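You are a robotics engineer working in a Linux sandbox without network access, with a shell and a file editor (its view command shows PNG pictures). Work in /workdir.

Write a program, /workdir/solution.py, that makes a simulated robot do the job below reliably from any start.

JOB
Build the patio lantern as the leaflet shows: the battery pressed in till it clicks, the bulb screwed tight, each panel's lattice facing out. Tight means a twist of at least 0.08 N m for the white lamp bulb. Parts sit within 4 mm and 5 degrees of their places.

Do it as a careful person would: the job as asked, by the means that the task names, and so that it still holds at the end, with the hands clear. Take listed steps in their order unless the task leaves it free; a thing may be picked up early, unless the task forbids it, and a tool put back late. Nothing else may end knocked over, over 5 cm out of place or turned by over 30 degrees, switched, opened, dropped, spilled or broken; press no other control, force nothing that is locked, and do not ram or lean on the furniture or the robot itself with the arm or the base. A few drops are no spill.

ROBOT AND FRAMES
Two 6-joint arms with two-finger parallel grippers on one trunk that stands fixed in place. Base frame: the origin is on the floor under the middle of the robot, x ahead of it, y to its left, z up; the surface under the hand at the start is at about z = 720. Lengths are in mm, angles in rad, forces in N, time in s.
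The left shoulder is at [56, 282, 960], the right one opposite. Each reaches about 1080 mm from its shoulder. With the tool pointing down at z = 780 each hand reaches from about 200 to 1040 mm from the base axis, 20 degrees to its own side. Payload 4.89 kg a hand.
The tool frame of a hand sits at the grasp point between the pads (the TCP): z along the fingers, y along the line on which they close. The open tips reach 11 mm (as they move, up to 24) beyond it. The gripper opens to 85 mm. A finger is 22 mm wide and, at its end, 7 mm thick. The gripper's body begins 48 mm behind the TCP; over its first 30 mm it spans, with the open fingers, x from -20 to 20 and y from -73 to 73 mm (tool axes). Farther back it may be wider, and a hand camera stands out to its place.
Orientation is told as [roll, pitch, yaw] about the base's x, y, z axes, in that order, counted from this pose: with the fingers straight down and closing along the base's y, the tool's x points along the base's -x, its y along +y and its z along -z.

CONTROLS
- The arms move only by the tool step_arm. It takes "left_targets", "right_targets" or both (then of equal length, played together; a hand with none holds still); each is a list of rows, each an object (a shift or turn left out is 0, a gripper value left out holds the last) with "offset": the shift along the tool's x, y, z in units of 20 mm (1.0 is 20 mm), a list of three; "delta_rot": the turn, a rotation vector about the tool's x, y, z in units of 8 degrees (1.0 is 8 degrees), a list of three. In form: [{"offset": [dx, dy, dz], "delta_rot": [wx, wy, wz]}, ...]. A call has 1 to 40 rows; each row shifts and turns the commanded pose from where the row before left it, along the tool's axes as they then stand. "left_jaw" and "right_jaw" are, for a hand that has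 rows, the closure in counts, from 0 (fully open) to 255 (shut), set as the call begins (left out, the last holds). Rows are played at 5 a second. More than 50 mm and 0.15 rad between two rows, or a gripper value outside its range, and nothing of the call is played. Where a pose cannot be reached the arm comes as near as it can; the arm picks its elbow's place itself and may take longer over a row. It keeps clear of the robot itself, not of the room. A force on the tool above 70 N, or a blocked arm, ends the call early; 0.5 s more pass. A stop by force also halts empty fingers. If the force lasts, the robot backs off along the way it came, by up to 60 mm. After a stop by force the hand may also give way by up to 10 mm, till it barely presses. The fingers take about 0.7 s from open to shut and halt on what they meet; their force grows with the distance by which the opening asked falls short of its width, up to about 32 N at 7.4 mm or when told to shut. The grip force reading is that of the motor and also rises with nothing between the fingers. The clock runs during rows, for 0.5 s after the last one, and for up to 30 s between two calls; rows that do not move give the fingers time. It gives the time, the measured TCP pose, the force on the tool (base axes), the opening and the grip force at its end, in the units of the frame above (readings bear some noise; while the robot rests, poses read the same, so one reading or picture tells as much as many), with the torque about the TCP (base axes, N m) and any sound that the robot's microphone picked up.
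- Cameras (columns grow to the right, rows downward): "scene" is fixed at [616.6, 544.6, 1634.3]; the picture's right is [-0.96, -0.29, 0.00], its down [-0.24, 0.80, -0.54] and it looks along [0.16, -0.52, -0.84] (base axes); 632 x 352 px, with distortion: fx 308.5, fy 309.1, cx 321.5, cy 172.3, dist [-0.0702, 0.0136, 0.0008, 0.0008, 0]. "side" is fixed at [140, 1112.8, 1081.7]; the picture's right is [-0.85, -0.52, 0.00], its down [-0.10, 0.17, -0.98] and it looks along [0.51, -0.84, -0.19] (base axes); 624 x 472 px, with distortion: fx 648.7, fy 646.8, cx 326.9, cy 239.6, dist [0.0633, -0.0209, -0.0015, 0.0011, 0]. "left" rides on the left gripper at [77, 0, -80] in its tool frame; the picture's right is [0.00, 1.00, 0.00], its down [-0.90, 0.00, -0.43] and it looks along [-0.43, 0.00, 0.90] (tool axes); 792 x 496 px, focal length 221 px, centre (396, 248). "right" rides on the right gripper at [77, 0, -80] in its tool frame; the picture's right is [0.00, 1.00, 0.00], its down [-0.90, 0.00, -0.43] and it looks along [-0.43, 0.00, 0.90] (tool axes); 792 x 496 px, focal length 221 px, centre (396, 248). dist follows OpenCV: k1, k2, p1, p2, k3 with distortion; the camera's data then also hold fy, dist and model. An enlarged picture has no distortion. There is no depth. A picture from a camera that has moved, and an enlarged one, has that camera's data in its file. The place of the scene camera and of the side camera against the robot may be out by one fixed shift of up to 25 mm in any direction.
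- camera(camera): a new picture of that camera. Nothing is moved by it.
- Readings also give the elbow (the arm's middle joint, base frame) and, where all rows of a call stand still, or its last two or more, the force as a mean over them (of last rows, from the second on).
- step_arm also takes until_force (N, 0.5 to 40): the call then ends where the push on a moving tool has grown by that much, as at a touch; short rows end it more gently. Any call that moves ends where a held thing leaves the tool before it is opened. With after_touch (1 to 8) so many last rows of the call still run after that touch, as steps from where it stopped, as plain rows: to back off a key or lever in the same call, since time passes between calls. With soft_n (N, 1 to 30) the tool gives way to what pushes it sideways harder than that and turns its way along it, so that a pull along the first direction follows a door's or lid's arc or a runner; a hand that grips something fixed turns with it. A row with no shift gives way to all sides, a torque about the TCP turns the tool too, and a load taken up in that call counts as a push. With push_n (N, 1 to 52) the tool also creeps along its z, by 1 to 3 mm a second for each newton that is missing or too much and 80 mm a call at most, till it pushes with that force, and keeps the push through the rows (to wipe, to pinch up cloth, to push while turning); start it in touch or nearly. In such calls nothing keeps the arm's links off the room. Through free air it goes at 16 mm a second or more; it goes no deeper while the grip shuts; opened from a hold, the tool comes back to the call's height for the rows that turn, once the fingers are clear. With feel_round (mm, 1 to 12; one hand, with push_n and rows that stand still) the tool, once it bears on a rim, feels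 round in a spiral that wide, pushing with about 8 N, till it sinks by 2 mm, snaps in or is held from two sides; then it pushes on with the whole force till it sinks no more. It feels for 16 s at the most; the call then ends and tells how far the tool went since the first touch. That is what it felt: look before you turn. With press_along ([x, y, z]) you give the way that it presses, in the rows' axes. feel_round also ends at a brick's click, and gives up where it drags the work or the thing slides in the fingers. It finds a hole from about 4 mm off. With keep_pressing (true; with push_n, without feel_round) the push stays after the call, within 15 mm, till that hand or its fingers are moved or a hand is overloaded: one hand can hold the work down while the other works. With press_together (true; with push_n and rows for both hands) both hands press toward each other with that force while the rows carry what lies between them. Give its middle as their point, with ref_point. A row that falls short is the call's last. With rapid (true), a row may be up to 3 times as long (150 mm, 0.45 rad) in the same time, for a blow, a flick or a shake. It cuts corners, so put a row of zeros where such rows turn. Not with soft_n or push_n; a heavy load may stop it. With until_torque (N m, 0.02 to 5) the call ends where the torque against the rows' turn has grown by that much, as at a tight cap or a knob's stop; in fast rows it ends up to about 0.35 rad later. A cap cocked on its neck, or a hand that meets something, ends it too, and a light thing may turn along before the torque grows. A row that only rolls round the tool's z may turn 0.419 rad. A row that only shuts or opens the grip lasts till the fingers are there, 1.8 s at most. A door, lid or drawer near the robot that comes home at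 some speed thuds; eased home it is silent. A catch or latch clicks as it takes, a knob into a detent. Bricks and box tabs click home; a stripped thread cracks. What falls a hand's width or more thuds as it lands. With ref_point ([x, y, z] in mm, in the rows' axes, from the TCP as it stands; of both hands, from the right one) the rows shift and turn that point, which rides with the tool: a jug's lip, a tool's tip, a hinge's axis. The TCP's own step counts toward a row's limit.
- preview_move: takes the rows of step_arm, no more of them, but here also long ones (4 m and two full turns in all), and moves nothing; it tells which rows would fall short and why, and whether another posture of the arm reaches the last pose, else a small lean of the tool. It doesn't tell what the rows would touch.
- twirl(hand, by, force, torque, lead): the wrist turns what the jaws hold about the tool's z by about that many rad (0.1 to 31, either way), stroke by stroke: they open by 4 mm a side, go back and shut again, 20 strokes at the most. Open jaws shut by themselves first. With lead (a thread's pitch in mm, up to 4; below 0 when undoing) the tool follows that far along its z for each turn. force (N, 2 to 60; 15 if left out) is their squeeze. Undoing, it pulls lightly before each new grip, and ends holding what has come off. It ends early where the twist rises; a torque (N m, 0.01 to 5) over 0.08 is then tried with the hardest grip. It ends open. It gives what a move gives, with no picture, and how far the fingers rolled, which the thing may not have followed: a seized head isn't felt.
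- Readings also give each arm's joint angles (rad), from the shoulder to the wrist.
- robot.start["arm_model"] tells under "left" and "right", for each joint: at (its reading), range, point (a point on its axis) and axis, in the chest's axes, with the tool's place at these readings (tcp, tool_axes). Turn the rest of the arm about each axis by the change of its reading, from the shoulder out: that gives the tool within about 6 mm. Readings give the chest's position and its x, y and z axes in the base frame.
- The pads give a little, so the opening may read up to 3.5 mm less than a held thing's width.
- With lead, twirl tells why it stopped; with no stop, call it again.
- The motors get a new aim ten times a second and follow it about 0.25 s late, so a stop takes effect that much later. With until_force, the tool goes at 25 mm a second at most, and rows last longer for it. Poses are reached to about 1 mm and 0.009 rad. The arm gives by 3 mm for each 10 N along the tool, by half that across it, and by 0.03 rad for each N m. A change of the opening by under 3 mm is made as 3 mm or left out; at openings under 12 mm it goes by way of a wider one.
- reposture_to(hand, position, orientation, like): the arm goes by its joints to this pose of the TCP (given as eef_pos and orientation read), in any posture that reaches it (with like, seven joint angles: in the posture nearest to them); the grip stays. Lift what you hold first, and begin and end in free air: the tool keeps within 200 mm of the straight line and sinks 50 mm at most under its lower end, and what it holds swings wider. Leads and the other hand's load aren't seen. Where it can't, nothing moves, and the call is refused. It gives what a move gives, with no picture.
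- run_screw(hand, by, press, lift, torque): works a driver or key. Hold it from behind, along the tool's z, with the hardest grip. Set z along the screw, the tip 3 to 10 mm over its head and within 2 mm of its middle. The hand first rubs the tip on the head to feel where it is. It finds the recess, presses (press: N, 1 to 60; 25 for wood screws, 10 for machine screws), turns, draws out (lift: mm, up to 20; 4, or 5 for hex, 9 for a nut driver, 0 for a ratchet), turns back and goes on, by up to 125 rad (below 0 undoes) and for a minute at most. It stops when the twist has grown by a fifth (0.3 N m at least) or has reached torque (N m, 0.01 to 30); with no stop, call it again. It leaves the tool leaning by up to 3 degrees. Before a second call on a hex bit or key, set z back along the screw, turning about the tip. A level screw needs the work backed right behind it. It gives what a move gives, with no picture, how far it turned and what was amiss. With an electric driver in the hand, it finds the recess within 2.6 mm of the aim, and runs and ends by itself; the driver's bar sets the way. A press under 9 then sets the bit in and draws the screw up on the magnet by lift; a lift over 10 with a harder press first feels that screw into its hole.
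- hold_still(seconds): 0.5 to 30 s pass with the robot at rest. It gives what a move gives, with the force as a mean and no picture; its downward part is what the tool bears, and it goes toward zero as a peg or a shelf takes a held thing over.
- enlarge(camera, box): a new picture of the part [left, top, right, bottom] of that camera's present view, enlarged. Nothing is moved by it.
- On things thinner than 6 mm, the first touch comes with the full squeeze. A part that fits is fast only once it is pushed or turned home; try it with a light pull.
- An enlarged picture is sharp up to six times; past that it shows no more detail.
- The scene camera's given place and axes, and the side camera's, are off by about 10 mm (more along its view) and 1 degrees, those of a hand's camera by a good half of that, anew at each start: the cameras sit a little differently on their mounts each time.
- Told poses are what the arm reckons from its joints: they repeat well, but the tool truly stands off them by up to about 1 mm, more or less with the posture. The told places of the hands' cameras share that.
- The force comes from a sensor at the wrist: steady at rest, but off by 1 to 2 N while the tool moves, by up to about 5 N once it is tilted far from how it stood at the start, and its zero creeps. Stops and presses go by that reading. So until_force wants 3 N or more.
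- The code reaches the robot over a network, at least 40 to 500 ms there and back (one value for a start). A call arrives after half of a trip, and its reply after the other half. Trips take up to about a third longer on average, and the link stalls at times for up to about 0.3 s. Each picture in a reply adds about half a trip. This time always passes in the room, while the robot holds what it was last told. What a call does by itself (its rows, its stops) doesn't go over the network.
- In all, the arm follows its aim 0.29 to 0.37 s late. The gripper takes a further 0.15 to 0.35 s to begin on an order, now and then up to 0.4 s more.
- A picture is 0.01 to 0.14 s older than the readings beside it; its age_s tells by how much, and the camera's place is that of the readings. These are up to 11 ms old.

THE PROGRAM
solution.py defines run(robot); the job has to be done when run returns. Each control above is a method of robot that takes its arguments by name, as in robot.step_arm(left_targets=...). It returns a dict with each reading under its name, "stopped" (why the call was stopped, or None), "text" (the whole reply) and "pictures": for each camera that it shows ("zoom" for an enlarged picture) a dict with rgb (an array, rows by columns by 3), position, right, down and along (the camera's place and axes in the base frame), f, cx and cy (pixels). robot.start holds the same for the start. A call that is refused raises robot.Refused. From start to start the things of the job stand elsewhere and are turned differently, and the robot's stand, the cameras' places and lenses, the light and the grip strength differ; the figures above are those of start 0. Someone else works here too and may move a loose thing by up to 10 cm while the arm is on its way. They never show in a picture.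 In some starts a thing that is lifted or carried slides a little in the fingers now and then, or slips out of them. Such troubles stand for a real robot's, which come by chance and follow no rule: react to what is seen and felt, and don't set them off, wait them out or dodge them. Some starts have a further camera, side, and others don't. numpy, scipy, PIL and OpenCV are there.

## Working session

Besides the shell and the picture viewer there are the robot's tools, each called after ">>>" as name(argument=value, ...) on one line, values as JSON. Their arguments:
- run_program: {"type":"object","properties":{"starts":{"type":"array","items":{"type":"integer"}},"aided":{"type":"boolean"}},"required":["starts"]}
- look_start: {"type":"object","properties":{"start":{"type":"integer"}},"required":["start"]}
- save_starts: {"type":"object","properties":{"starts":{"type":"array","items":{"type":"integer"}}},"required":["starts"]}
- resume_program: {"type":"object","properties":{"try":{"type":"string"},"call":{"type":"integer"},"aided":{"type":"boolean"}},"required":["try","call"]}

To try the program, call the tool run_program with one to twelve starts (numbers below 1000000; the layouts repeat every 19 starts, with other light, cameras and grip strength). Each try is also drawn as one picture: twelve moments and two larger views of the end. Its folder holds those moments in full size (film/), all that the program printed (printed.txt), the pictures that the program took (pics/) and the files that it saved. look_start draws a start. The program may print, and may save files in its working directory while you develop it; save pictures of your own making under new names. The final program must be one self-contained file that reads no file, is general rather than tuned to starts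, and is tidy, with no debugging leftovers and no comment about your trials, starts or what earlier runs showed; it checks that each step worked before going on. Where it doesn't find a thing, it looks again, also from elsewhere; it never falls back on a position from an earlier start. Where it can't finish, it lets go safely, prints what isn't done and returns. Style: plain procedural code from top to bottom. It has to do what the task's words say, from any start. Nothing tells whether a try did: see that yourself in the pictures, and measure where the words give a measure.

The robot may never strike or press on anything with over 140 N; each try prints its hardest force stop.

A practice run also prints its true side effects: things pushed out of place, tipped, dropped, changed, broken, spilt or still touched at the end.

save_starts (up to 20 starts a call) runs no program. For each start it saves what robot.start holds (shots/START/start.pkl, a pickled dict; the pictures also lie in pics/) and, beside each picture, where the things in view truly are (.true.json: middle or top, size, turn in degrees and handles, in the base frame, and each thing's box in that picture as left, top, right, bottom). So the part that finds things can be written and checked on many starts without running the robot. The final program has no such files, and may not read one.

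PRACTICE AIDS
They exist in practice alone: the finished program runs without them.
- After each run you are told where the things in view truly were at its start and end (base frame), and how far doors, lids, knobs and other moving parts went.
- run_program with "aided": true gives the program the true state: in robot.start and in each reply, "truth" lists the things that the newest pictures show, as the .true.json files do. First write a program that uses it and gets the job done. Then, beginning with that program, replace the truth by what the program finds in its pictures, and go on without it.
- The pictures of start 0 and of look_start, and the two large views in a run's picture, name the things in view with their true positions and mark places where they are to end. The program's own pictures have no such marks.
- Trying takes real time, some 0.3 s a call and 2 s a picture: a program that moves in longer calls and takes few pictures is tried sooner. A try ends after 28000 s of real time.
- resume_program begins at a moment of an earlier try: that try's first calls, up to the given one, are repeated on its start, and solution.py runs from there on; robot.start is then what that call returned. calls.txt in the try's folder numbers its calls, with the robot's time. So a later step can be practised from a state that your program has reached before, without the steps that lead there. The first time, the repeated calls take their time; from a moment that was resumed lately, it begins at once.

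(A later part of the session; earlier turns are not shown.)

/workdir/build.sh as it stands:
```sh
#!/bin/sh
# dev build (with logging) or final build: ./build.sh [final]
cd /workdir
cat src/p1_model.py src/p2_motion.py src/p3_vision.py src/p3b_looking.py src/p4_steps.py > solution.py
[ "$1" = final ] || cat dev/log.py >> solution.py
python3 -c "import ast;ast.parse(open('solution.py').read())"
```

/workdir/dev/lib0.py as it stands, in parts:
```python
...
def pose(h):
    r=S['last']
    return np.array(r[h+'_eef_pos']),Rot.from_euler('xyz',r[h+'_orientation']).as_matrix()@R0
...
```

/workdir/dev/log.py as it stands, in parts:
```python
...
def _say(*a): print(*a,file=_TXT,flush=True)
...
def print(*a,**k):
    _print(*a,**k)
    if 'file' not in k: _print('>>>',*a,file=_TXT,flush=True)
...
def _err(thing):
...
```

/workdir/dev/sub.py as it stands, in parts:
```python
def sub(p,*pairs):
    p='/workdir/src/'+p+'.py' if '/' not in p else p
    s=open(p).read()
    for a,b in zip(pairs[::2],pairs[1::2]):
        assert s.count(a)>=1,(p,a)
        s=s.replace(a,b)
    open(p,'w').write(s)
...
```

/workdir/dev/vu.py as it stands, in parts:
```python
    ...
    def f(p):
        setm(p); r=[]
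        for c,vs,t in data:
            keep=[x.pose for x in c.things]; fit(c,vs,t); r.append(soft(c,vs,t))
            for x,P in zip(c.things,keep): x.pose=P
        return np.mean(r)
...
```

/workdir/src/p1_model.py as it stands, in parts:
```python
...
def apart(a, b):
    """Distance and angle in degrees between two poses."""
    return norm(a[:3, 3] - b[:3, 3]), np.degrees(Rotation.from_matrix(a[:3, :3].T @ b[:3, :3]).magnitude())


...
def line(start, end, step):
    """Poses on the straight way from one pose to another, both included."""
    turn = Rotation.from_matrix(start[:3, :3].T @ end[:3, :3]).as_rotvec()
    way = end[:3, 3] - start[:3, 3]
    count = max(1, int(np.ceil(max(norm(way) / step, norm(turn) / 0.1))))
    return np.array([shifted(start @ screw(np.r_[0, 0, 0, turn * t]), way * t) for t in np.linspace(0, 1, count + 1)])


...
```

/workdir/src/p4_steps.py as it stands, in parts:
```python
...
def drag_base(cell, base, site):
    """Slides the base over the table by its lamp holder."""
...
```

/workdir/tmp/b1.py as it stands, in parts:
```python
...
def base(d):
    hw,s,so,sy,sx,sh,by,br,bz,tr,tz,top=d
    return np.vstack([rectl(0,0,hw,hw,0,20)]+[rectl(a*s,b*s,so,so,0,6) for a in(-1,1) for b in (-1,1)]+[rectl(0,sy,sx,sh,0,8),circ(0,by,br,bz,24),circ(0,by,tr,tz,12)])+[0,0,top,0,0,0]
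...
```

```bash
cd /workdir && sed -n 330,660p src/p4_steps.py; cat dev/log.py
```

```text
        start = panel.pose
        if either_way_up(cell, panel, start):
            transfer(cell, panel, face_grips(panel), holder_goal(cell, panel))
            return
        for end, juts in slides(cell, panel) if abs(start[2, 1]) > 0.75 else []:
            plan = plan_slide(cell, panel, end)
            promising = plan and (not juts or either_way_up(cell, panel, end))
            panel.pose = start
            if promising:
                slide(cell, panel, *plan, end)
                break
        else:
            break
    raise Setback('the panel cannot be got hold of')


# ---------------------------------------------------------------- the base

def workable(cell, site, spare):
    """Whether the hands get at every seat of a base that stands at this pose."""
    for kind in ('panel', 'post', 'roof', 'bulb', 'battery'):
        grips = np.array([grip.pose for grip in top_grips(kind) if grip.cost <= 20])
        seats = site @ np.array(SEATS[kind])[:, None] @ np.array([frame(z=turn) for turn in TURNS[kind]])
        tools = seats[:, :, None] @ grips
        sources = [thing for thing in all_of(cell, kind) if thing.on is not None]
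        fine = np.zeros((len(seats), max(len(sources), 1)), bool)
        for hand in SIDE:
            ends = [reachable(hand, raised(tools, rise).reshape(-1, 4, 4), spare) for rise in (0, DEPTH[kind] + 22)]
            places = (ends[0] & ends[1]).reshape(tools.shape[:3]).any(1)
            picks = np.array([reachable(hand, lifted(thing, thing.pose @ grips, 50), 0.02) for thing in sources]
                             or [np.ones(len(grips), bool)])
            fine |= (places[:, None] & picks).any(-1)
        if not fine.all():
            return False
    return True


def fixtures(cell):
    return [thing for thing in cell.things if thing.kind in ('post holder', 'panel holder', 'leaflet')]


def well_placed(cell, site, spare, gap):
    """Whether a base at this pose stands on the table, with that much room round it and every seat in reach."""
    rim = placed(site, outline('base'))
    return gaps(rim, fixtures(cell)).min() > gap and workable(cell, site, spare) and inside_table(cell, rim).min() > gap - 28


def choose_site(cell, base):
    """The nearest good pose to which the base can be slid."""
    fixed, rim = fixtures(cell), outline('base')[:64]
    ranked = []
    for dx in np.arange(-300, 61, 15.0):
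        for dy in np.arange(-180, 181, 15.0):
            for turn in (0, 12, -12, 24, -24):
                site = shifted(base.pose @ frame(z=turn), (dx, dy, 0))
                crowding = gaps(placed(site, rim), [the(cell, 'roof')]).min() < 25
                ranked.append((np.hypot(dx, dy) + 2 * abs(turn) + 60 * crowding, site))
    for _, site in sorted(ranked, key=lambda entry: entry[0]):
        if not all(well_placed(cell, site @ frame(z=turn), 0.14, 42) for turn in (0, 6, -6)):
            continue
        if gaps(placed(line(base.pose, site, 15), rim), fixed).min() > min(8, gaps(placed(base.pose, rim), fixed).min() - 2):
            return site
    raise Setback('there is no place for the base from which the lantern can be built')


def drag_base(cell, base, site):
    """Slides the base over the table by its lamp holder."""
    way = line(base.pose, site, 15)
    choices = []
    for hand in SIDE:
        for grip in top_grips('base'):
            tools = np.vstack([way @ grip.pose, raised(way[[0, -1]] @ grip.pose, 50)])
            if reachable(hand, tools).all() and np.ptp(joints_for(hand, tools)[:, 5]) < 3:
                gap = room(cell, hand, tools, grip.opening, (base,), other_arm=False).min()
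                pull = abs(tools[0, :3, 1] @ (site - base.pose)[:3, 3]) / max(apart(site, base.pose)[0], 1)
                if gap > 8:
                    choices.append((grip.cost + strain(hand, tools).max() + max(25 - gap, 0) - 15 * pull, hand, grip))
    if not choices:
        raise Setback('the base cannot be taken hold of')
    _, hand, grip = min(choices, key=lambda choice: choice[0])
    reach_for(cell, hand, base, grip)
    go(cell, hand, raised(base.pose @ grip.pose, 8), 8)
    glide(cell, hand, raised(base.pose @ grip.pose, -8), 2, until_force=5)
    if abs(tool_pose(cell, hand)[2, 3] - (base.pose @ grip.pose)[2, 3] + 3) > 4:
        raise Setback('the fingers met something on the way to the base')
    go(cell, hand, base.pose @ grip.pose, 4)
    close_on(cell, hand, base, grip)
    glide(cell, hand, raised(site @ base.grip, 1), 10)
    let_go(cell, hand)
    relocate(cell, base, frame((*base.pose[:2, 3], TABLE), z=heading(base.pose)))
    look_at(cell, hand, base, 18, 24)


def place_base(cell):
    """Brings the base to where the lantern can be built, after clearing its way."""
    base = the(cell, 'base')
    site = choose_site(cell, base)
    way = line(base.pose, site, 30)
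    cell.reserved = [SimpleNamespace(kind='base', pose=pose) for pose in way]
    for kind in ('roof', 'battery', 'bulb'):
        thing = the(cell, kind)
        if thing.on is None and gaps(placed(thing.pose, outline(kind)), cell.reserved[1:]).min() < min(
                35, gaps(placed(thing.pose, outline(kind)), [base]).min() - 2):
            if not upright(thing):
                stand_up(cell, thing)
            elif not transfer(cell, thing, top_grips(kind), table_goal(cell, thing, attitude_of(thing), footprint(thing))):
                raise Setback(f'the {kind} cannot be moved out of the way')
    cell.reserved = []
    for _ in range(5):
        way = line(base.pose, site, 110)
        drag_base(cell, base, way[int(np.ceil((len(way) - 1) * min(1, 110 / max(apart(base.pose, site)[0], 1))))])
        if well_placed(cell, base.pose, 0.06, 28):
            return
        site = choose_site(cell, base)
    raise Setback('the base did not come along all the way')


# ---------------------------------------------------------------- fitting the parts

def seat_goal(kind, host, seats):
    poses = np.array([host.pose @ seat @ frame(z=turn) for seat in seats for turn in TURNS[kind]])
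    return SimpleNamespace(poses=poses, costs=np.zeros(len(poses)), hover=depth_in(host, kind) + 22, on=host)


def depth_in(host, kind):
    """How far above its seat a part first meets what it goes into."""
    return DEPTH[kind] if host.kind == 'base' else 2 * centre_of(host.kind)[2] - STORED[kind][0][2, 3]


def line_up(cell, hand, thing, host, seat):
    """Holds a part square and close over its seat, going by the pictures."""
    for _ in range(5):
        look_at_load(cell, hand, thing, host)
        wanted = raised(host.pose @ seat, depth_in(host, thing.kind) + 7)
        distance, angle = apart(thing.pose, wanted)
        if not glide(cell, hand, wanted @ inv(thing.pose) @ cell.aim[hand], 5, rest=1, until_force=5):
            go(cell, hand, raised(tool_pose(cell, hand), 15), 5)
        elif distance < 1.5 and angle < 0.8:
            return
    raise Setback(f'the {thing.kind} could not be lined up')


def standing_proud(thing, host, seat):
    """How far a part still has to go down."""
    return thing.pose[2, 3] - (host.pose @ seat)[2, 3]


def lower_in(cell, hand, thing, host, seat):
    """Lowers a part into its seat, feeling round if it lands on the rim, and tells whether it went in."""
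    entry, short = depth_in(host, thing.kind), {'battery': 8, 'bulb': 6}.get(thing.kind, 1.5)
    glide(cell, hand, raised(cell.aim[hand], -min(18, entry + 7)), 2, until_force=4)
    if standing_proud(thing, host, seat) > entry - 3 and thing.kind != 'panel':
        play(cell, hand, [STILL] * 2, push_n=8, feel_round=4)
    if short < standing_proud(thing, host, seat) < entry - 3:
        glide(cell, hand, raised(cell.aim[hand], -3 - standing_proud(thing, host, seat)), 5, until_force=8)
    if standing_proud(thing, host, seat) > short:
        look_at_load(cell, hand, thing, host)
    proud = standing_proud(thing, host, seat)
    if proud < short + 1 or (thing.kind == 'panel' and proud < entry / 2):
        return True
    go(cell, hand, raised(tool_pose(cell, hand), entry + 10 - proud), 5)
    return False


def insert(cell, hand, thing, goal):
    """Takes a held part to the best of a goal's seats and lowers it in; returns that seat."""
    host = goal.on
    if thing.kind == 'bulb':
        goal.costs = 30 * abs(joints_for(hand, goal.poses @ thing.grip)[:, 5] - 1.2 * SIDE[hand])
    seat = inv(host.pose) @ goal.poses[carry(cell, hand, thing, goal)]
    post_watcher(cell, host, goal.hover)
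    for _ in range(3):
        line_up(cell, hand, thing, host, seat)
        if lower_in(cell, hand, thing, host, seat):
            return seat
    raise Setback(f'the {thing.kind} does not go in')


def press_battery(cell, hand):
    for force in (22, 32, 42):
        play(cell, hand, [STILL] * 4, push_n=force)
        if 'heard' in cell.reading['text']:
            return
    raise Setback('the battery did not click')


def screw_bulb(cell, hand):
    play(cell, hand, [{'delta_rot': [0, 0, 1.5]}] * 10, push_n=6, until_torque=0.15)
    held_by(cell, hand).on = None
    for _ in range(3):
        reply = take_reading(cell, cell.robot.twirl(hand=hand, by=25, lead=1.75, torque=0.15))
        rebase(cell, hand)
        if 'rose to the torque' in reply['text']:
            return
    raise Setback('the bulb did not come tight')


def confirm(cell, hand, thing, seat):
    """Sees that a part which was let go sits in its seat."""
    base = the(cell, 'base')
    thing.pose = base.pose @ seat
    doubt, rises = (0.4, 0.4, 2, 0.4, 0.4, 1), grid([0], [0], np.arange(-2, 16))
    merit = look_with_both(cell, hand, thing, base, thing.pose, doubt, [frame()], rises)[0]
    if merit < FAIR or not take_as_fitted(cell, thing):
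        thing.on = 'lost'
        raise Setback(f'the {thing.kind} does not sit right')


def take_as_fitted(cell, thing):
    """Notes a part as fitted if it sits fast in one of its seats, and tells whether it does."""
    base = the(cell, 'base')
    for seat in free_seats(cell, thing, base, SEATS[thing.kind]) if thing.fast else []:
        for turn in range(0, 360, 3) if thing.kind == 'bulb' else TURNS[thing.kind]:
            pose = base.pose @ seat @ frame(z=turn)
            distance, angle = apart(thing.pose, pose)
            if distance < 4 and abs(thing.pose[2, 3] - pose[2, 3]) < 3 and angle < 4:
                thing.on, thing.pose = base, pose
                return True
    return False


def install(cell, kind):
    """Takes the next part of a kind from wherever it is and fits it, the far seats first."""
    base = the(cell, 'base')
    thing = min((thing for thing in all_of(cell, kind) if thing.on is not base),
                key=lambda thing: (thing.on != cell.hand, thing.tries // 4, thing.on not in (None, 'lost'), abs(thing.pose[1, 3])))
    thing.tries += 1
    if thing.on == 'lost':
        find(cell, [thing])
        if take_as_fitted(cell, thing):
            return
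    seats = [max(free_seats(cell, thing, base, SEATS[kind]), key=lambda seat: (base.pose @ seat)[0, 3])]
    if thing.on != cell.hand or not can_land(cell, thing, seat_goal(kind, base, seats)):
        put_away(cell)
        plan = upright(thing) and plan_move(cell, thing, top_grips(kind), seat_goal(kind, base, seats))
        if not plan and kind != 'roof':
            (recover_panel if kind == 'panel' else stand_up)(cell, thing)
            plan = plan_move(cell, thing, top_grips(kind), seat_goal(kind, base, seats))
        if not plan:
            raise Setback(f'no hand can take the {kind} to its seat')
        pick_up(cell, plan[0], thing, plan[1])
    hand = cell.hand
    seat = insert(cell, hand, thing, seat_goal(kind, base, seats))
    if kind == 'battery':
        press_battery(cell, hand)
    elif kind == 'bulb':
        screw_bulb(cell, hand)
    thing.fast = True
    let_go(cell, hand)
    confirm(cell, hand, thing, seat)


def can_land(cell, thing, goal):
    """Whether a held part is held from above so that it can go straight to a goal."""
    grip = make_grip(thing.grip, thing.width, 0)
    return thing.grip[2, 2] < -0.8 and np.isfinite(landings(cell, cell.hand, thing, grip, goal)).any()


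# ---------------------------------------------------------------- the job

def put_away(cell):
    """Empties the working hand: a post or panel goes back into its holder if it can, anything else onto the table."""
    hand, thing = cell.hand, held_by(cell, cell.hand)
    if thing:
        grip = make_grip(thing.grip, thing.width, 0)
        attitudes = (frame(), attitude_of(thing))[thing.kind == 'panel':]
        goals = [holder_goal(cell, thing)] if thing.kind in STORED else []
        goals += [table_goal(cell, thing, attitude, footprint(thing)) for attitude in attitudes]
        for goal in goals:
            if len(goal.poses) and np.isfinite(landings(cell, hand, thing, grip, goal)).any():
                (stow if goal.on else set_down)(cell, hand, thing, goal)
                return
        raise Setback(f'there is no place to put the {thing.kind} down')


def get_clear(cell):
    """Draws the working hand up out of whatever it was at."""
    hand = cell.hand
    rebase(cell, hand)
    if not held_by(cell, hand) and cell.shut[hand]:
        set_jaws(cell, hand, min(opening_of(cell, hand) + 20, 85))
    follow(cell, hand, thinned(ascent(hand, cell.aim[hand], cell.aim[hand][2, 3] + 30)), rest=1)


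def undone(cell):
    """The parts that are not yet fitted, in the leaflet's order."""
    return [thing.kind for kind in SEATS for thing in all_of(cell, kind) if thing.on is not the(cell, 'base')]


def set_up(robot):
    cell = SimpleNamespace(robot=robot, reading=robot.start, things=[], reserved=[], hand='left', watcher=None, aim={},
                           shut={hand: False for hand in SIDE}, table=np.array([[0, 0, -1000.0]]), wood={},
                           calibrated=set(), mount_error={hand: np.eye(4) for hand in SIDE})
    for hand in SIDE:
        rebase(cell, hand)
    for kind in ('base', 'leaflet', 'panel holder', 'post holder', 'roof', 'battery', 'bulb'):
        add_thing(cell, kind, frame(), 'lost')
    for kind, slots in STORED.items():
        for slot in slots:
            add_thing(cell, kind, slot, the(cell, kind + ' holder'))
    return cell


def run(robot):
    cell = set_up(robot)
    setbacks = 0
    while undone(cell) and setbacks < 10:
        try:
            if setbacks:
                get_clear(cell)
            survey(cell)
            if 'bulb' in undone(cell) and not well_placed(cell, the(cell, 'base').pose, 0.06, 28):
                put_away(cell)
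                place_base(cell)
            install(cell, undone(cell)[0])
            setbacks = 0
        except (Setback, robot.Refused) as trouble:
            print(f'Setback: {trouble}.')
            setbacks += 1
    for step in (get_clear, put_away, lambda cell: park(cell, 'left'), lambda cell: park(cell, 'right')):
        try:
            step(cell)
        except (Setback, robot.Refused) as trouble:
            print(f'Setback: {trouble}.')
    print(f'Not fitted: {", ".join(undone(cell))}.' if undone(cell) else 'The lantern is built.')

# ======== dev: logging wrapper
import pickle, traceback
np.set_printoptions(precision=1,suppress=True,linewidth=170)
NAMES={'base':'lantern base','battery':'green battery pack','bulb':'white lamp bulb','post':'grooved post','panel':'lattice panel','roof':'lantern roof','post holder':'post holder','panel holder':'panel holder','leaflet':'leaflet'}
HALF={'base':23.5,'battery':18,'bulb':37,'post':78,'panel':69.5,'roof':28,'post holder':17,'panel holder':14}
_LOG=[]; _TXT=open('trace.txt','w'); _CELL=[None]
def _say(*a): print(*a,file=_TXT,flush=True)
class _Spy:
    def __init__(s,r): s.r=r; s.start=r.start; s.Refused=r.Refused; s.n=0
    def __getattr__(s,name):
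        f=getattr(s.r,name)
        def g(**kw):
            r=f(**kw); s.n+=1; _keep(r)
            import inspect
            st='/'.join([x.function for x in inspect.stack(0)[1:12][::-1] if x.function not in('play','g','<lambda>','run','<module>','_run','_run_module_as_main','_run_code','install_next','follow')][-3:])
            ex=[l for l in r['text'].split('\n') if l and not l.startswith(('left_','right_','chest','time_s','left joints','right joints','truth'))]
            if 'time_s' in r and name not in('camera','enlarge'):
                h=kw.get('hand') or ('left' if 'left_targets' in kw else 'right')
                opts={k:v for k,v in kw.items() if 'targets' not in k}
                e=''
                c=_CELL[0]
                if c and r.get('truth'):
                    th=held_by(c,h)
                    if th:
                        T=frame(r[h+'_eef_pos'],*np.degrees(r[h+'_orientation']))@frame(y=180); P=T@inv(th.grip); m=(P@[0,0,HALF[th.kind],1])[:3]
                        tt=sorted([t for t in r['truth'] if t['name']==NAMES[th.kind]],key=lambda t:norm(t['centre']-m))
                        if tt: e=f"HELD {th.kind} d={T[:3,:3].T@(tt[0]['centre']-m)} tilt={tt[0]['tilt']}/{np.degrees(np.arccos(min(P[2,2],1))):.0f}"
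                _say(s.n,f"t={r['time_s']:.0f}",h[0],st,len(kw.get(h+'_targets',[])),opts or '',np.array(r[h+'_eef_pos']),'F',np.array(r[h+'_force']),'o',r[h+'_opening'],e,ex or '')
            else: _say(s.n,st,name,kw)
            return r
        return g
_run=run; _take=take_reading
def take_reading(cell,reply):
    _CELL[0]=cell; return _take(cell,reply)
_route=route; _NR=[0]
def _state(cell):
    import copy
    return copy.deepcopy(SimpleNamespace(**{k:({a:b for a,b in v.items() if a not in('pictures','arm_model','text')} if k=='reading' else v) for k,v in vars(cell).items() if k!='robot'}))
def route(cell,*a):
    r=_route(cell,*a)
    if r is None and _NR[0]<6 and len(a)<=5:
        _NR[0]+=1; pickle.dump((_state(cell),a),open(f'route{_NR[0]}.pkl','wb'))
    return r
_print=print
def print(*a,**k):
    _print(*a,**k)
    if 'file' not in k: _print('>>>',*a,file=_TXT,flush=True)
def run(robot):
    try: _run(_Spy(robot))
    finally:
        if _LOG: pickle.dump(_LOG,open('log.pkl','wb'))

# perception logging: every picture with the state before it
_TRUTH={}; _SHOTS=[]
def _keep(r):
    for t in r.get('truth',[]):
        _TRUTH.setdefault(t['name'],[]); L=_TRUTH[t['name']]
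        if t['name'] in ('grooved post','lattice panel'): L[:]=[x for x in L if norm(np.subtract(x['centre'],t['centre']))>12][-8:]+[t]
        else: L[:]=[t]
def _err(thing):
    L=_TRUTH.get(NAMES[thing.kind])
    if not L: return 'no truth'
    m=(thing.pose@[0,0,HALF.get(thing.kind,0),1])[:3]
    t=min(L,key=lambda t:norm(t['centre']-m)); c=np.array(t['centre'],float)
    if thing.kind=='leaflet': m=m+96*thing.pose[:3,0]*[1,1,0]/norm(thing.pose[:2,0])+[0,0,133]
    if t['tilt']>60: e=(np.degrees(np.arctan2(thing.pose[1,2],thing.pose[0,2]))-t['yaw']-(-90 if thing.kind=='battery' else 90)+180)%360-180
    else:
        per={'base':360,'panel':360,'bulb':1e-9,'battery':180}.get(thing.kind,90); e=(heading(thing.pose)-t['yaw']+per/2)%per-per/2
    return f"d={m-c} yaw={e:.1f} tilt={np.degrees(np.arccos(min(thing.pose[2,2],1))):.1f}/{t['tilt']}"
def report(cell):
    for h in SIDE: _say(h,'mount',cell.mount_error[h][:3,3],np.round(np.degrees(Rotation.from_matrix(cell.mount_error[h][:3,:3]).as_rotvec()),2).tolist())
    for t in cell.things:
        if t.on is None or t.on=='lost': _say(' ',t.kind,t.on or _err(t))
        else: _say(' ',t.kind,_err(t))
if 'view_from' in globals():
    _view_from=view_from
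    def view_from(cell,hand,picture):
        v=_view_from(cell,hand,picture); v.n=cell.robot.n
        pickle.dump((_state(cell),hand,picture,dict(_TRUTH)),open(f'v{v.n:04d}.pkl','wb'))
        return v
    _refine=refine
    def refine(cell,views,movers):
        r=_refine(cell,views,movers)
        import inspect
        if 'search' not in [x.function for x in inspect.stack(0)[1:8]]:
            for m,a in zip(movers,r): _say('      fit',[v.n for v in views],m[0].kind,f'{a:.2f}',_err(m[0]))
        return r
    _rwr=right_way_round
    def right_way_round(cell,view,thing):
        a=_rwr(cell,view,thing); _say('      cand',view.n,thing.kind,f'{a:.2f}',_err(thing)); return a
    _survey=survey
    def survey(cell):
        lost=any(t.on=='lost' for t in cell.things); _survey(cell)
        if lost: report(cell)
    _lv=lattice_vote
    def lattice_vote(cell,view,panel):
        r=_lv(cell,view,panel); _say('      vote',view.n,panel.number,r); return r
    _sm=solve_mount
    def solve_mount(*a):
        r=_sm(*a); _say('      mount',r[0][:3,3],np.round(np.degrees(Rotation.from_matrix(r[0][:3,:3]).as_rotvec()),2).tolist(),f'worst {r[2]:.2f}'); return r
```

```bash
cd /workdir && cat dev/sub.py dev/tr.py dev/ov.py dev/vu.py dev/troubles.py; ls; du -sh . ; df -h . | tail -1; ls runs 2>/dev/null | tail
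```

```text
def sub(p,*pairs):
    p='/workdir/src/'+p+'.py' if '/' not in p else p
    s=open(p).read()
    for a,b in zip(pairs[::2],pairs[1::2]):
        assert s.count(a)>=1,(p,a)
        s=s.replace(a,b)
    open(p,'w').write(s)
def cut(p,start,end,new):
    p='/workdir/src/'+p+'.py'; s=open(p).read(); i=s.index(start); j=s.index(end,i) if end else len(s)
    open(p,'w').write(s[:i]+new+s[j:])
# compact trace around setbacks: tr.py run before after
import sys,glob,re
L=[l.rstrip() for l in open(glob.glob(f'/workdir/runs/{sys.argv[1]}')[0]+'/trace.txt') if not l.startswith(('      cand','      vote','      mount','  post ','  panel d')) and 'picture_of enlarge' not in l]
L=[re.sub(r"\s+"," ",l)[:250] for l in L]
if sys.argv[2]=='t':
    a,b=map(float,sys.argv[3:5]); t=0
    for l in L:
        m=re.match(r'\d+ t=(\d+)',l); t=int(m[1]) if m else t
        if a<=t<=b: print(l)
else:
    b,a=int(sys.argv[2]),int(sys.argv[3]); last=-1
    ks=[i for i,l in enumerate(L) if 'Setback' in l]
    if len(sys.argv)>4: ks=[ks[int(k)] for k in sys.argv[4:]]
    for i in ks:
        if i-b>last+1: print('...')
        for j in range(max(i-b,last+1),min(i+a+1,len(L))): print(L[j]); last=j
# overlay of the state as it was before each picture: ov.py cols run:n ...   (state taken from the last-listed + 1 if given as n@m)
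exec(open('/workdir/dev/vu.py').read())
ims=[]
for a in sys.argv[2:]:
    run,n=a.split(':'); n,*m=n.split('@'); c,v=shot(run,int(n))
    if m:
        c2,_=shot(run,int(m[0])); c.things=c2.things
    ims.append(overlay(c,v,[t for t in c.things if t.on is None or t.on in ('left','right')]))
show(ims,int(sys.argv[1]),1 if sys.argv[1]=='2' else .75)
# offline vision helpers
import sys,pickle,glob,time,json,copy
from PIL import Image
exec(''.join(open(f'/workdir/src/{f}.py').read() for f in ('p1_model','p2_motion','p3_vision','p3b_looking')))
np.set_printoptions(precision=2,suppress=True,linewidth=170)
def overlay(cell,view,things,reach=.8):
    im=np.clip(view.rgb,0,255).astype(np.uint8).copy()
    for t in things:
        e=edges_seen(cell,view,t)
        if not len(e): continue
        _,m,sc=match_edges(view,e,reach)
        for q,mm,s in zip(pixels(view,e[:,:3]),m,sc): cv2.circle(im,(int((q[0]-.5)*8),int((q[1]-.5)*8)),9,(0,255,0) if abs(mm)<.4+.8*s else (255,0,0),-1,cv2.LINE_AA,3)
    return im
def show(ims,cols=2,scale=1.):
    sys.path.insert(0,'/workdir/dev'); from mont import mont; mont(ims,'/workdir/tmp/m.png',cols,scale)
NAMES={'base':'lantern base','battery':'green battery pack','bulb':'white lamp bulb','post':'grooved post','panel':'lattice panel','roof':'lantern roof','post holder':'post holder','panel holder':'panel holder','leaflet':'leaflet'}
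def shot(run,n):
    c,h,p,T=pickle.load(open(glob.glob(f'/workdir/runs/{run}')[0]+f'/v{n:04d}.pkl','rb')); v=view_from(c,h,p); v.n=n; v.truth=T
    return c,v
def soft(c,views,t):
    tot=n=0
    for v in views:
        e=edges_seen(c,v,t)
        if len(e):
            _,m,s=match_edges(v,e,1.2); tot+=np.nansum(np.exp(-.5*(m/(.15+.4*s))**2)); n+=len(e)
    return tot/max(n,1)
def tune(data,setm,p,step,fit,rounds=3):
    def f(p):
        setm(p); r=[]
        for c,vs,t in data:
            keep=[x.pose for x in c.things]; fit(c,vs,t); r.append(soft(c,vs,t))
            for x,P in zip(c.things,keep): x.pose=P
        return np.mean(r)
    best=f(p); print('start',best)
    for r in range(rounds):
        for k in step:
            for d in (1,-1):
                while True:
                    q=dict(p); q[k]+=d*step[k]/2**r; v=f(q)
                    if v>best+1e-4: best,p=v,q
                    else: break
        print(round(best,3),p)
    setm(p); return p
import sys,glob,re,numpy as np
for f in sorted(glob.glob(f'runs/{sys.argv[1]}_*/trace.txt'),key=lambda f:int(re.search(r'start(\d+)',f)[1])):
    L=open(f).read().split('\n'); print('==',f.split('/')[1],len(L)); last=None
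    for l in L:
        m=re.search(r'HELD (\w+) d=\[(.*?)\] tilt=(\d+)/(\d+)',l)
        if l.startswith('>>>'): print('  ',l[:200])
        elif m:
            d=np.array(m[2].split(),float); v=np.r_[d,int(m[3])-int(m[4])]
            ref=last[1] if last and last[0]==m[1] else np.zeros(4)
            if abs(v-ref).max()>2.3 or 'left the tool' in l or 'feel_round' in l: print('  ',' '.join(l.split()[:4]),re.search(r' (\[ ?\d.*?\]) F',l)[1],m[0],'LEFT' if 'left the tool' in l else '','FEEL' if 'feel_round' in l else '')
            last=(m[1],v)
        else:
            if 'set_jaws' in l: last=None
build.sh
dev
pics
runs
shots
solution.py
src
start0
tmp
2.5G	.
/dev/vda        252G  3.8G   78G   5% /
012_start8
012_start9
013_start0
013_start5
014_start0
014_start7
015_start11
015_start3
015_start7
015_start9
```

```bash
cd /workdir && python3 - <<'E'
exec(open('/workdir/dev/sub.py').read())
sub('p4_steps','''        way = line(base.pose, site, 110)
        drag_base(cell, base, way[int(np.ceil((len(way) - 1) * min(1, 110 / max(apart(base.pose, site)[0], 1))))])
''','''        drag_base(cell, base, line(base.pose, site, 10)[:12][-1])
''')
sub('/workdir/dev/log.py',"if 'search' not in [x.function for x in inspect.stack(0)[1:8]]:","if not {'search','look_round'}&{x.function for x in inspect.stack(0)[1:8]}:")
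open('/workdir/dev/log.py','a').write('''
    _mt=map_table
    def map_table(cell):
        _mt(cell); E=cell.table; E=E[np.argsort(np.arctan2(E[:,1],E[:,0]))]
        _say('      table',np.array([np.linalg.solve(np.array([a[:2],b[:2]]),-np.array([a[2],b[2]])) for a,b in zip(E,np.roll(E,1,0))]).round().tolist())
    _lr=look_round
    def look_round(cell,thing):
        import time; t=time.process_time(); _lr(cell,thing); _say('      look_round',thing.kind,thing.on,thing.pose[:3,3],thing.pose[:3,2]*10,_err(thing),f'cpu {time.process_time()-t:.0f}')
''')
E
./build.sh; rm -f runs/01[234]_*/v0*.pkl; du -sh runs
```

```text
1.9G	runs
```

>>> run_program(starts=[3], aided=true)

```text
start 3: the program ran to its end; ended at 942 s after 428 calls; force stops 0; side effects: none; picture: runs/016_start3/film.png
truly, at the start (base frame, mm): lantern base middle [754.0, 47.0, 743.0], turned 86.0 degrees; grooved post middle [857.0, -158.0, 808.0], turned -81.0 degrees; grooved post middle [867.0, -220.0, 808.0], turned -81.0 degrees; grooved post middle [876.0, -281.0, 808.0], turned -81.0 degrees; grooved post middle [885.0, -342.0, 808.0], turned -81.0 degrees; lattice panel middle [880.0, 432.0, 797.0], turned -4.0 degrees; lattice panel middle [876.0, 372.0, 797.0], turned -4.0 degrees; lattice panel middle [872.0, 312.0, 797.0], turned -4.0 degrees; lattice panel middle [868.0, 252.0, 797.0], turned -4.0 degrees; lantern roof middle [675.0, -254.0, 748.0], turned -112.0 degrees; green battery pack middle [705.0, 482.0, 731.0], turned -21.0 degrees; white lamp bulb middle [745.0, 398.0, 738.0], turned -50.0 degrees; post holder middle [871.0, -250.0, 737.0], turned 9.0 degrees
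truly, at the end (base frame, mm): lantern base middle [752.0, 33.0, 743.0], turned 89.0 degrees; grooved post middle [811.0, 91.0, 812.0], turned 179.0 degrees; grooved post middle [810.0, -25.0, 812.0], turned -1.0 degrees; grooved post middle [695.0, 92.0, 812.0], turned -1.0 degrees; grooved post middle [694.0, -24.0, 812.0], turned -92.0 degrees; lattice panel middle [695.0, 34.0, 819.0], turned -90.0 degrees; lattice panel middle [752.0, -25.0, 819.0], turned -1.0 degrees; lattice panel middle [753.0, 92.0, 819.0], turned 179.0 degrees; lattice panel middle [810.0, 34.0, 819.0], turned 89.0 degrees; lantern roof middle [752.0, 34.0, 907.0], turned -90.0 degrees; green battery pack middle [784.0, 33.0, 752.0], turned 89.0 degrees; white lamp bulb middle [740.0, 33.0, 793.0], turned 73.0 degrees
Setback: the base did not keep still.
The lantern is built.
```

View /workdir/runs/016_start3/film.png

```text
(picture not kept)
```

```bash
cd /workdir; grep -n "table\|mount\|Setback" runs/016_start3/trace.txt | cut -c1-220; python3 dev/tr.py 016_start3 t 860 950; ls runs/016_start3 | grep -v '^v0'
```

```text
1:1 t=4 l map_table/man_lookout/travel 18  [ 620.4  199.4 1229.4] F [-0.4  0.1  0. ] o 85.2  
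2:2 t=7 r map_table/man_lookout/travel 8  [ 619.6 -200.  1230.1] F [0.3 0.1 0.3] o 85.2  
3:3 survey/map_table/map_table camera {'camera': 'left'}
4:4 survey/map_table/map_table camera {'camera': 'right'}
5:      table [[507.0, -116.0], [513.0, -584.0], [819.0, -590.0], [1218.0, -587.0], [1224.0, -560.0], [1224.0, 562.0], [1173.0, 691.0], [978.0, 697.0], [510.0, 691.0]]
21:      mount [-0.  -7.8  7.8] [0.45, -0.05, -0.05] worst 0.08
25:      mount [-1.  -1.6 15.4] [0.32, 0.04, -0.09] worst 0.16
29:      mount [ 2.8 -0.3 17.2] [0.37, -0.38, -0.4] worst 1.98
33:      mount [ 1.5  0.2 16.6] [0.41, -0.14, -0.67] worst 2.59
34:>>> Setback: the base did not keep still.
52:      mount [-0.  -7.6  8. ] [0.42, -0.07, -0.07] worst 0.08
57:      mount [-1.4 -1.3 15.2] [0.35, 0.1, -0.17] worst 0.16
61:      mount [-1.1 -0.8 15.3] [0.31, -0.05, -0.23] worst 0.71
66:      mount [-0.7 -0.6 15.3] [0.31, -0.13, -0.14] worst 0.89
70:      mount [-0.6 -0.6 15.4] [0.32, -0.15, -0.09] worst 0.82
74:      mount [-0.5 -0.5 15.3] [0.3, -0.18, -0.06] worst 0.95
93:      mount [-0.1  5.  -4.9] [-0.06, 0.2, 0.21] worst 0.06
97:      mount [-0.1  3.9 -5.6] [-0.12, -0.15, 0.51] worst 0.16
101:      mount [-1.3  4.5 -5.2] [-0.08, -0.0, 0.51] worst 0.26
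105:      mount [-1.   4.4 -5.3] [-0.09, -0.05, 0.56] worst 0.27
109:      mount [-1.1  4.7 -5. ] [-0.04, 0.02, 0.45] worst 0.59
113:      mount [-1.   4.7 -5. ] [-0.02, 0.0, 0.47] worst 0.50
114:59 t=142 l map_table/man_lookout/travel 14  [ 620.4  200.3 1229.8] F [ 0.1  0.4 -0.2] o 85.2  
115:60 t=151 r map_table/man_lookout/travel 40  [ 629.2 -190.9 1221.5] F [ 0.6  0.8 -0.5] o 85.2  
116:61 t=152 r map_table/man_lookout/travel 3  [ 620.7 -199.4 1229.7] F [0.2 0.3 0.3] o 85.2  
117:62 survey/map_table/map_table camera {'camera': 'left'}
118:63 survey/map_table/map_table camera {'camera': 'right'}
119:      table [[516.0, 679.0], [516.0, -575.0], [1206.0, -575.0], [1212.0, -545.0], [1212.0, 418.0], [1206.0, 598.0], [1185.0, 670.0], [1074.0, 676.0]]
220:left mount [-0.5 -0.5 15.3] [0.3, -0.18, -0.06]
221:right mount [-1.   4.7 -5. ] [-0.02, 0.0, 0.47]
382 t=860 l pick_up/go/glide 7 [882.2 426.5 911.3] F [ 0.2 1.2 -0.5] o 4.4 HELD panel d=[ 2. -1.1 0.1] tilt=3/3
383 t=862 l insert/carry/travel 4 [ 881.5 427.2 1054.4] F [ 0. 1.4 -0.8] o 4.4 HELD panel d=[ 1.2 -0.8 0.2] tilt=3/3
384 t=866 l insert/carry/travel 20 [ 695.4 35.4 1046.2] F [ 0.4 2.3 -0.6] o 4.4 HELD panel d=[ 0.7 -0.4 -0.1] tilt=1/0
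 fit [385, 386] panel 0.96 d=[1.3 0.2 1.8] yaw=0.0 tilt=0.5/1
 fit [385, 386] base 0.95 d=[1.9 0.9 1.3] yaw=0.2 tilt=0.0/0
387 t=869 l insert/line_up/glide 5 {'until_force': 5} [ 694.8 33.5 1030.5] F [ 0.3 1.3 -0.3] o 4.4 HELD panel d=[ 0.4 -2.2 2.1] tilt=0/0
 fit [388, 389] panel 0.99 d=[ 2.2 -0.3 1. ] yaw=-0.0 tilt=0.3/0
 fit [388, 389] base 0.95 d=[2. 0.9 1.4] yaw=0.3 tilt=0.0/0
390 t=871 l insert/line_up/glide 2 {'until_force': 5} [ 694.8 33.1 1029.4] F [0.4 2.2 0. ] o 4.4 HELD panel d=[ 0.6 -2.2 1.9] tilt=0/0
391 t=873 l insert/lower_in/glide 9 {'until_force': 4} [ 695.1 33.3 1011.5] F [0. 1.2 0.4] o 4.4 HELD panel d=[ 0.4 -1.5 1. ] tilt=0/0
392 t=879 l insert/lower_in/glide 27 {'until_force': 8} [695.2 32.9 883.6] F [-0.3 0.2 7.5] o 4.4 HELD panel d=[-0.3 -1.6 1.1] tilt=0/0
393 t=882 l install/let_go/set_jaws 2 {'left_jaw': 176} [695.3 32.9 883.6] F [ 0.4 1.6 -0.2] o 26.0
394 t=884 l let_go/go/glide 6 [694.6 34. 928.1] F [-0.1 1.5 -0.4] o 26.0
 fit [395, 396] panel 1.00 d=[1.2 0.7 1.7] yaw=-0.5 tilt=0.1/0
 fit [395, 396] base 0.94 d=[1.8 0.5 1.1] yaw=0.3 tilt=0.0/0
397 t=885 l take_hand/park/travel 1 [694.4 34. 940. ] F [ 0.2 1.3 -0.2] o 26.0
398 t=890 l take_hand/park/travel 21 [ 468.6 541.6 1078.3] F [ 0. 2.6 -0.7] o 26.0
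399 t=891 l travel/settle/glide 2 [ 470.2 539.7 1079.3] F [-0.2 2.2 -0.7] o 26.0
400 t=897 r pick_up/reach_for/travel 23 {'right_jaw': 111} [ 676.3 -252.5 937.1] F [-0.4 0.2 0. ] o 48.0
401 t=902 r pick_up/reach_for/travel 5 {'until_force': 15} [ 676.7 -252.7 829.4] F [-0.9 0.1 0.6] o 48.0
402 t=903 r travel/settle/glide 2 [ 677.4 -252. 827.5] F [-0.5 -0.6 0.3] o 48.0
 fit [403] roof 0.87 d=[ 0.7 -0.2 -0.2] yaw=0.0 tilt=0.0/0
404 t=905 r reach_for/go/glide 2 [ 676.1 -254.8 812.9] F [-0.1 0.4 0.1] o 48.0
 fit [405] roof 0.91 d=[ 0.5 -0.5 -0.4] yaw=-0.3 tilt=0.0/0
406 t=906 r reach_for/go/glide 2 [ 676. -254.7 812.8] F [-0.5 0.4 0.1] o 48.0
407 t=908 r install/pick_up/glide 7 {'until_force': 8} [ 675.8 -254.7 777.4] F [-0.5 0.5 0.2] o 48.0
408 t=910 r pick_up/close_on/set_jaws 2 {'right_jaw': 255} [ 675.7 -254.7 777.3] F [-0.4 0.2 0.4] o 24.0
409 t=912 r pick_up/go/glide 6 [ 675.8 -254.6 827.5] F [ 0. 0. -1.5] o 24.0 HELD roof d=[ 0.7 0.2 -0.2] tilt=0/0
410 t=914 r insert/carry/travel 4 [ 674.9 -254.2 971.1] F [-0.3 0. -1.9] o 24.0 HELD roof d=[ 0.6 -0.2 -0.6] tilt=0/0
411 t=916 r insert/carry/travel 10 [755.9 33.8 968.1] F [-0.4 -0.3 -1.8] o 24.0 HELD roof d=[ 0.6 0.2 -0.6] tilt=0/0
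412 t=917 r travel/settle/glide 2 [753.8 32.9 969.6] F [-0.1 -0.2 -2.1] o 24.0 HELD roof d=[ 0.6 0.8 -0.1] tilt=0/0
413 t=920 l insert/post_watcher/travel 10 [ 513.3 273.3 1130.7] F [-0.4 3.6 -2.4] o 26.0
 fit [414, 415] roof 0.96 d=[ 0.9 -1.2 -1.4] yaw=-0.1 tilt=0.4/0
 fit [414, 415] base 0.94 d=[ 0.8 -0.1 0.6] yaw=0.3 tilt=0.0/0
416 t=922 r insert/line_up/glide 4 {'until_force': 5} [752.6 33.5 955.3] F [-1.2 0. -0.9] o 24.0 HELD roof d=[ 0.7 1. -1.3] tilt=0/0
 fit [417, 418] roof 0.95 d=[ 0.6 -1.7 -1.9] yaw=-0.5 tilt=0.3/0
 fit [417, 418] base 0.94 d=[ 0.8 -0.8 0.4] yaw=0.3 tilt=0.0/0
419 t=924 r insert/line_up/glide 2 {'until_force': 5} [752.6 33.5 954.8] F [-0.4 0.7 -1.2] o 24.0 HELD roof d=[ 0.6 1.4 -1.4] tilt=0/0
420 t=927 r insert/lower_in/glide 9 {'until_force': 4} [753.1 33.4 937.5] F [-1. 0.8 -1.8] o 24.0 HELD roof d=[ 1.1 1.4 -1.7] tilt=0/0
421 t=928 r install/let_go/set_jaws 2 {'right_jaw': 117} [753.1 33.4 937.5] F [-1. 0.6 0.2] o 46.4
422 t=930 r let_go/go/glide 5 [752.9 33.5 982.7] F [-0.7 -0.1 0. ] o 46.4
 fit [423, 424] roof 0.91 d=[ 0.8 -1.3 -1.5] yaw=-0.6 tilt=0.2/0
 fit [423, 424] base 0.93 d=[ 0.7 -0.8 0.2] yaw=0.4 tilt=0.0/0
425 t=932 r get_clear 2 [ 752.4 32.9 1018.3] F [-0.7 0.5 0.4] o 46.4
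426 t=935 l park/travel 10 [ 470.6 540. 1079.9] F [-0.5 2.2 -0.2] o 26.0
427 t=940 r park/travel 24 [ 471.4 -541.6 1077.3] F [-1.3 0. 1. ] o 46.4
428 t=942 r travel/settle/glide 2 [ 470.2 -539.9 1080.2] F [-0.6 0.1 0.5] o 46.4
>>> The lantern is built.
calls.txt
film
film.png
pics
printed.txt
solution.py
trace.txt
```

```bash
cd /workdir; sed -n 6,34p runs/016_start3/trace.txt | cut -c1-200; ls -la --time-style=full-iso runs/016_start3/v0003.pkl runs/016_start3/v0424.pkl runs/016_start3/solution.py; python3 dev/ov.py 2 016_start3:16@19 016_start3:18@19
```

```text
5 t=8 l find/man_lookout/travel 2  [ 620.3  199.7 1229.4] F [-0.6 -0.1 -0.7] o 85.2  
6 t=9 r find/man_lookout/travel 2  [ 619.8 -200.1 1230. ] F [0.3 0.2 0.5] o 85.2  
7 calibrate/find/picture_of enlarge {'camera': 'left', 'box': [112, 0, 665, 346]}
      cand 7 base 0.86 d=[-2.5  3.8 10.6] yaw=-0.4 tilt=1.0/0
      cand 7 base 0.50 d=[118.2 253.4   3.3] yaw=90.7 tilt=1.2/0
      cand 7 base 0.43 d=[275.  378.9   2.6] yaw=180.0 tilt=1.0/0
      cand 7 base 0.43 d=[229.4 296.3   2.5] yaw=99.4 tilt=0.0/0
      cand 7 base 0.37 d=[385.1 247.3   2. ] yaw=-175.8 tilt=0.5/0
      cand 7 base 0.46 d=[228.  373.7  -0.2] yaw=-178.5 tilt=0.7/0
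8 search/close_up/picture_of enlarge {'camera': 'left', 'box': [271, 156, 403, 238]}
      cand 8 base 1.00 d=[-3.   3.4 13.8] yaw=-0.4 tilt=0.7/0
9 t=15 r take_hand/park/travel 14  [ 469.9 -539.9 1079.6] F [-0.2 -0.6  0.4] o 85.2  
10 t=17 l survey/calibrate/travel 7  [ 600.6   50.  1099.6] F [ 0.2  0.8 -0.2] o 85.2  
11 calibrate/close_up/picture_of enlarge {'camera': 'left', 'box': [314, 133, 481, 238]}
      fit [11] base 1.00 d=[-5.8  2.2 13.6] yaw=-0.4 tilt=0.4/0
      mount [-0.  -7.8  7.8] [0.45, -0.05, -0.05] worst 0.08
12 t=22 l survey/calibrate/travel 22  [751.1  36.8 959.1] F [ 0.  -0.2  0.2] o 85.2  
13 calibrate/close_up/picture_of enlarge {'camera': 'left', 'box': [230, 76, 566, 287]}
      fit [13] base 0.87 d=[-1.6 10.3  4.7] yaw=-0.5 tilt=0.4/0
      mount [-1.  -1.6 15.4] [0.32, 0.04, -0.09] worst 0.16
14 t=28 l survey/calibrate/travel 22  [781.5  78.1 989.3] F [-0.1 -0.9 -0.7] o 85.2  
15 calibrate/close_up/picture_of enlarge {'camera': 'left', 'box': [240, 79, 545, 270]}
      fit [15] base 0.81 d=[3.8 2.3 2.5] yaw=-0.0 tilt=1.6/0
      mount [ 2.8 -0.3 17.2] [0.37, -0.38, -0.4] worst 1.98
16 t=37 l survey/calibrate/travel 40  [792.2  47.8 958.9] F [ 0.1 -0.7  0. ] o 85.2  
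17 calibrate/close_up/picture_of enlarge {'camera': 'left', 'box': [260, 111, 539, 287]}
      fit [17] base 0.97 d=[ 1.8  2.6 -1.6] yaw=-0.2 tilt=0.3/0
      mount [ 1.5  0.2 16.6] [0.41, -0.14, -0.67] worst 2.59
>>> Setback: the base did not keep still.
-rw-r--r-- 1 agent agent   93305 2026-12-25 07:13:49.448039874 +0000 runs/016_start3/solution.py
-rw-r--r-- 1 agent agent 1187538 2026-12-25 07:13:58.430834999 +0000 runs/016_start3/v0003.pkl
-rw-r--r-- 1 agent agent 1192252 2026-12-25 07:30:47.660260996 +0000 runs/016_start3/v0424.pklTraceback (most recent call last):
  File "/workdir/dev/ov.py", line 5, in <module>
    run,n=a.split(':'); n,*m=n.split('@'); c,v=shot(run,int(n))
                                               ~~~~^^^^^^^^^^^^
  File "<string>", line 18, in shot
FileNotFoundError: [Errno 2] No such file or directory: '/workdir/runs/016_start3/v0016.pkl'
```

```bash
cd /workdir && python3 - <<'E'
import glob,os
for r in ('016_start3','015_start3','015_start9'):
    fs=sorted(glob.glob(f'runs/{r}/v0*.pkl')); t0=os.path.getmtime(fs[0])
    print(r,len(fs),[(int(f[-8:-4]),int(os.path.getmtime(f)-t0)) for f in fs][::3])
E
python3 dev/ov.py 2 016_start3:15@17 016_start3:13@15
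```

```text
016_start3 132 [(3, 0), (8, 8), (15, 27), (23, 49), (31, 68), (38, 90), (48, 111), (54, 131), (62, 149), (67, 153), (70, 175), (73, 181), (88, 212), (102, 255), (112, 277), (124, 304), (134, 317), (149, 350), (161, 382), (176, 431), (190, 458), (194, 462), (204, 545), (220, 595), (224, 601), (235, 622), (246, 652), (254, 664), (268, 699), (277, 715), (292, 744), (296, 748), (308, 766), (319, 795), (327, 814), (339, 840), (348, 866), (362, 891), (366, 897), (378, 922), (388, 942), (396, 966), (414, 996), (418, 1000)]
015_start3 168 [(3, 0), (8, 7), (15, 25), (21, 45), (30, 70), (36, 90), (44, 113), (47, 138), (50, 161), (64, 183), (74, 202), (81, 214), (97, 246), (112, 275), (116, 278), (130, 302), (145, 321), (159, 346), (170, 357), (181, 372), (187, 379), (199, 459), (211, 487), (215, 492), (224, 506), (238, 535), (242, 539), (253, 555), (265, 577), (273, 587), (288, 605), (297, 617), (306, 627), (317, 646), (325, 662), (338, 679), (347, 700), (360, 723), (364, 727), (377, 754), (388, 778), (396, 805), (413, 842), (417, 848), (422, 856), (426, 862), (435, 884), (441, 937), (445, 942), (450, 950), (454, 955), (464, 981), (470, 1031), (474, 1037), (479, 1046), (483, 1051)]
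015_start9 211 [(3, 0), (8, 8), (15, 28), (21, 47), (30, 71), (36, 92), (44, 112), (47, 141), (50, 165), (63, 194), (73, 210), (89, 239), (107, 267), (123, 293), (140, 324), (152, 339), (166, 357), (172, 365), (186, 387), (202, 413), (209, 422), (216, 502), (233, 539), (242, 555), (256, 580), (260, 584), (271, 597), (282, 616), (290, 628), (305, 647), (315, 684), (332, 719), (336, 724), (345, 742), (358, 767), (362, 773), (373, 804), (385, 835), (389, 842), (402, 886), (414, 908), (418, 914), (429, 941), (439, 963), (447, 995), (461, 1019), (465, 1026), (472, 1053), (477, 1061), (486, 1072), (498, 1101), (506, 1132), (523, 1179), (528, 1188), (532, 1195), (542, 1215), (546, 1223), (551, 1233), (555, 1239), (562, 1303), (569, 1330), (573, 1336), (578, 1346), (585, 1356), (592, 1374), (598, 1424), (602, 1432), (607, 1441), (611, 1448), (619, 1466), (623, 1473)]
```

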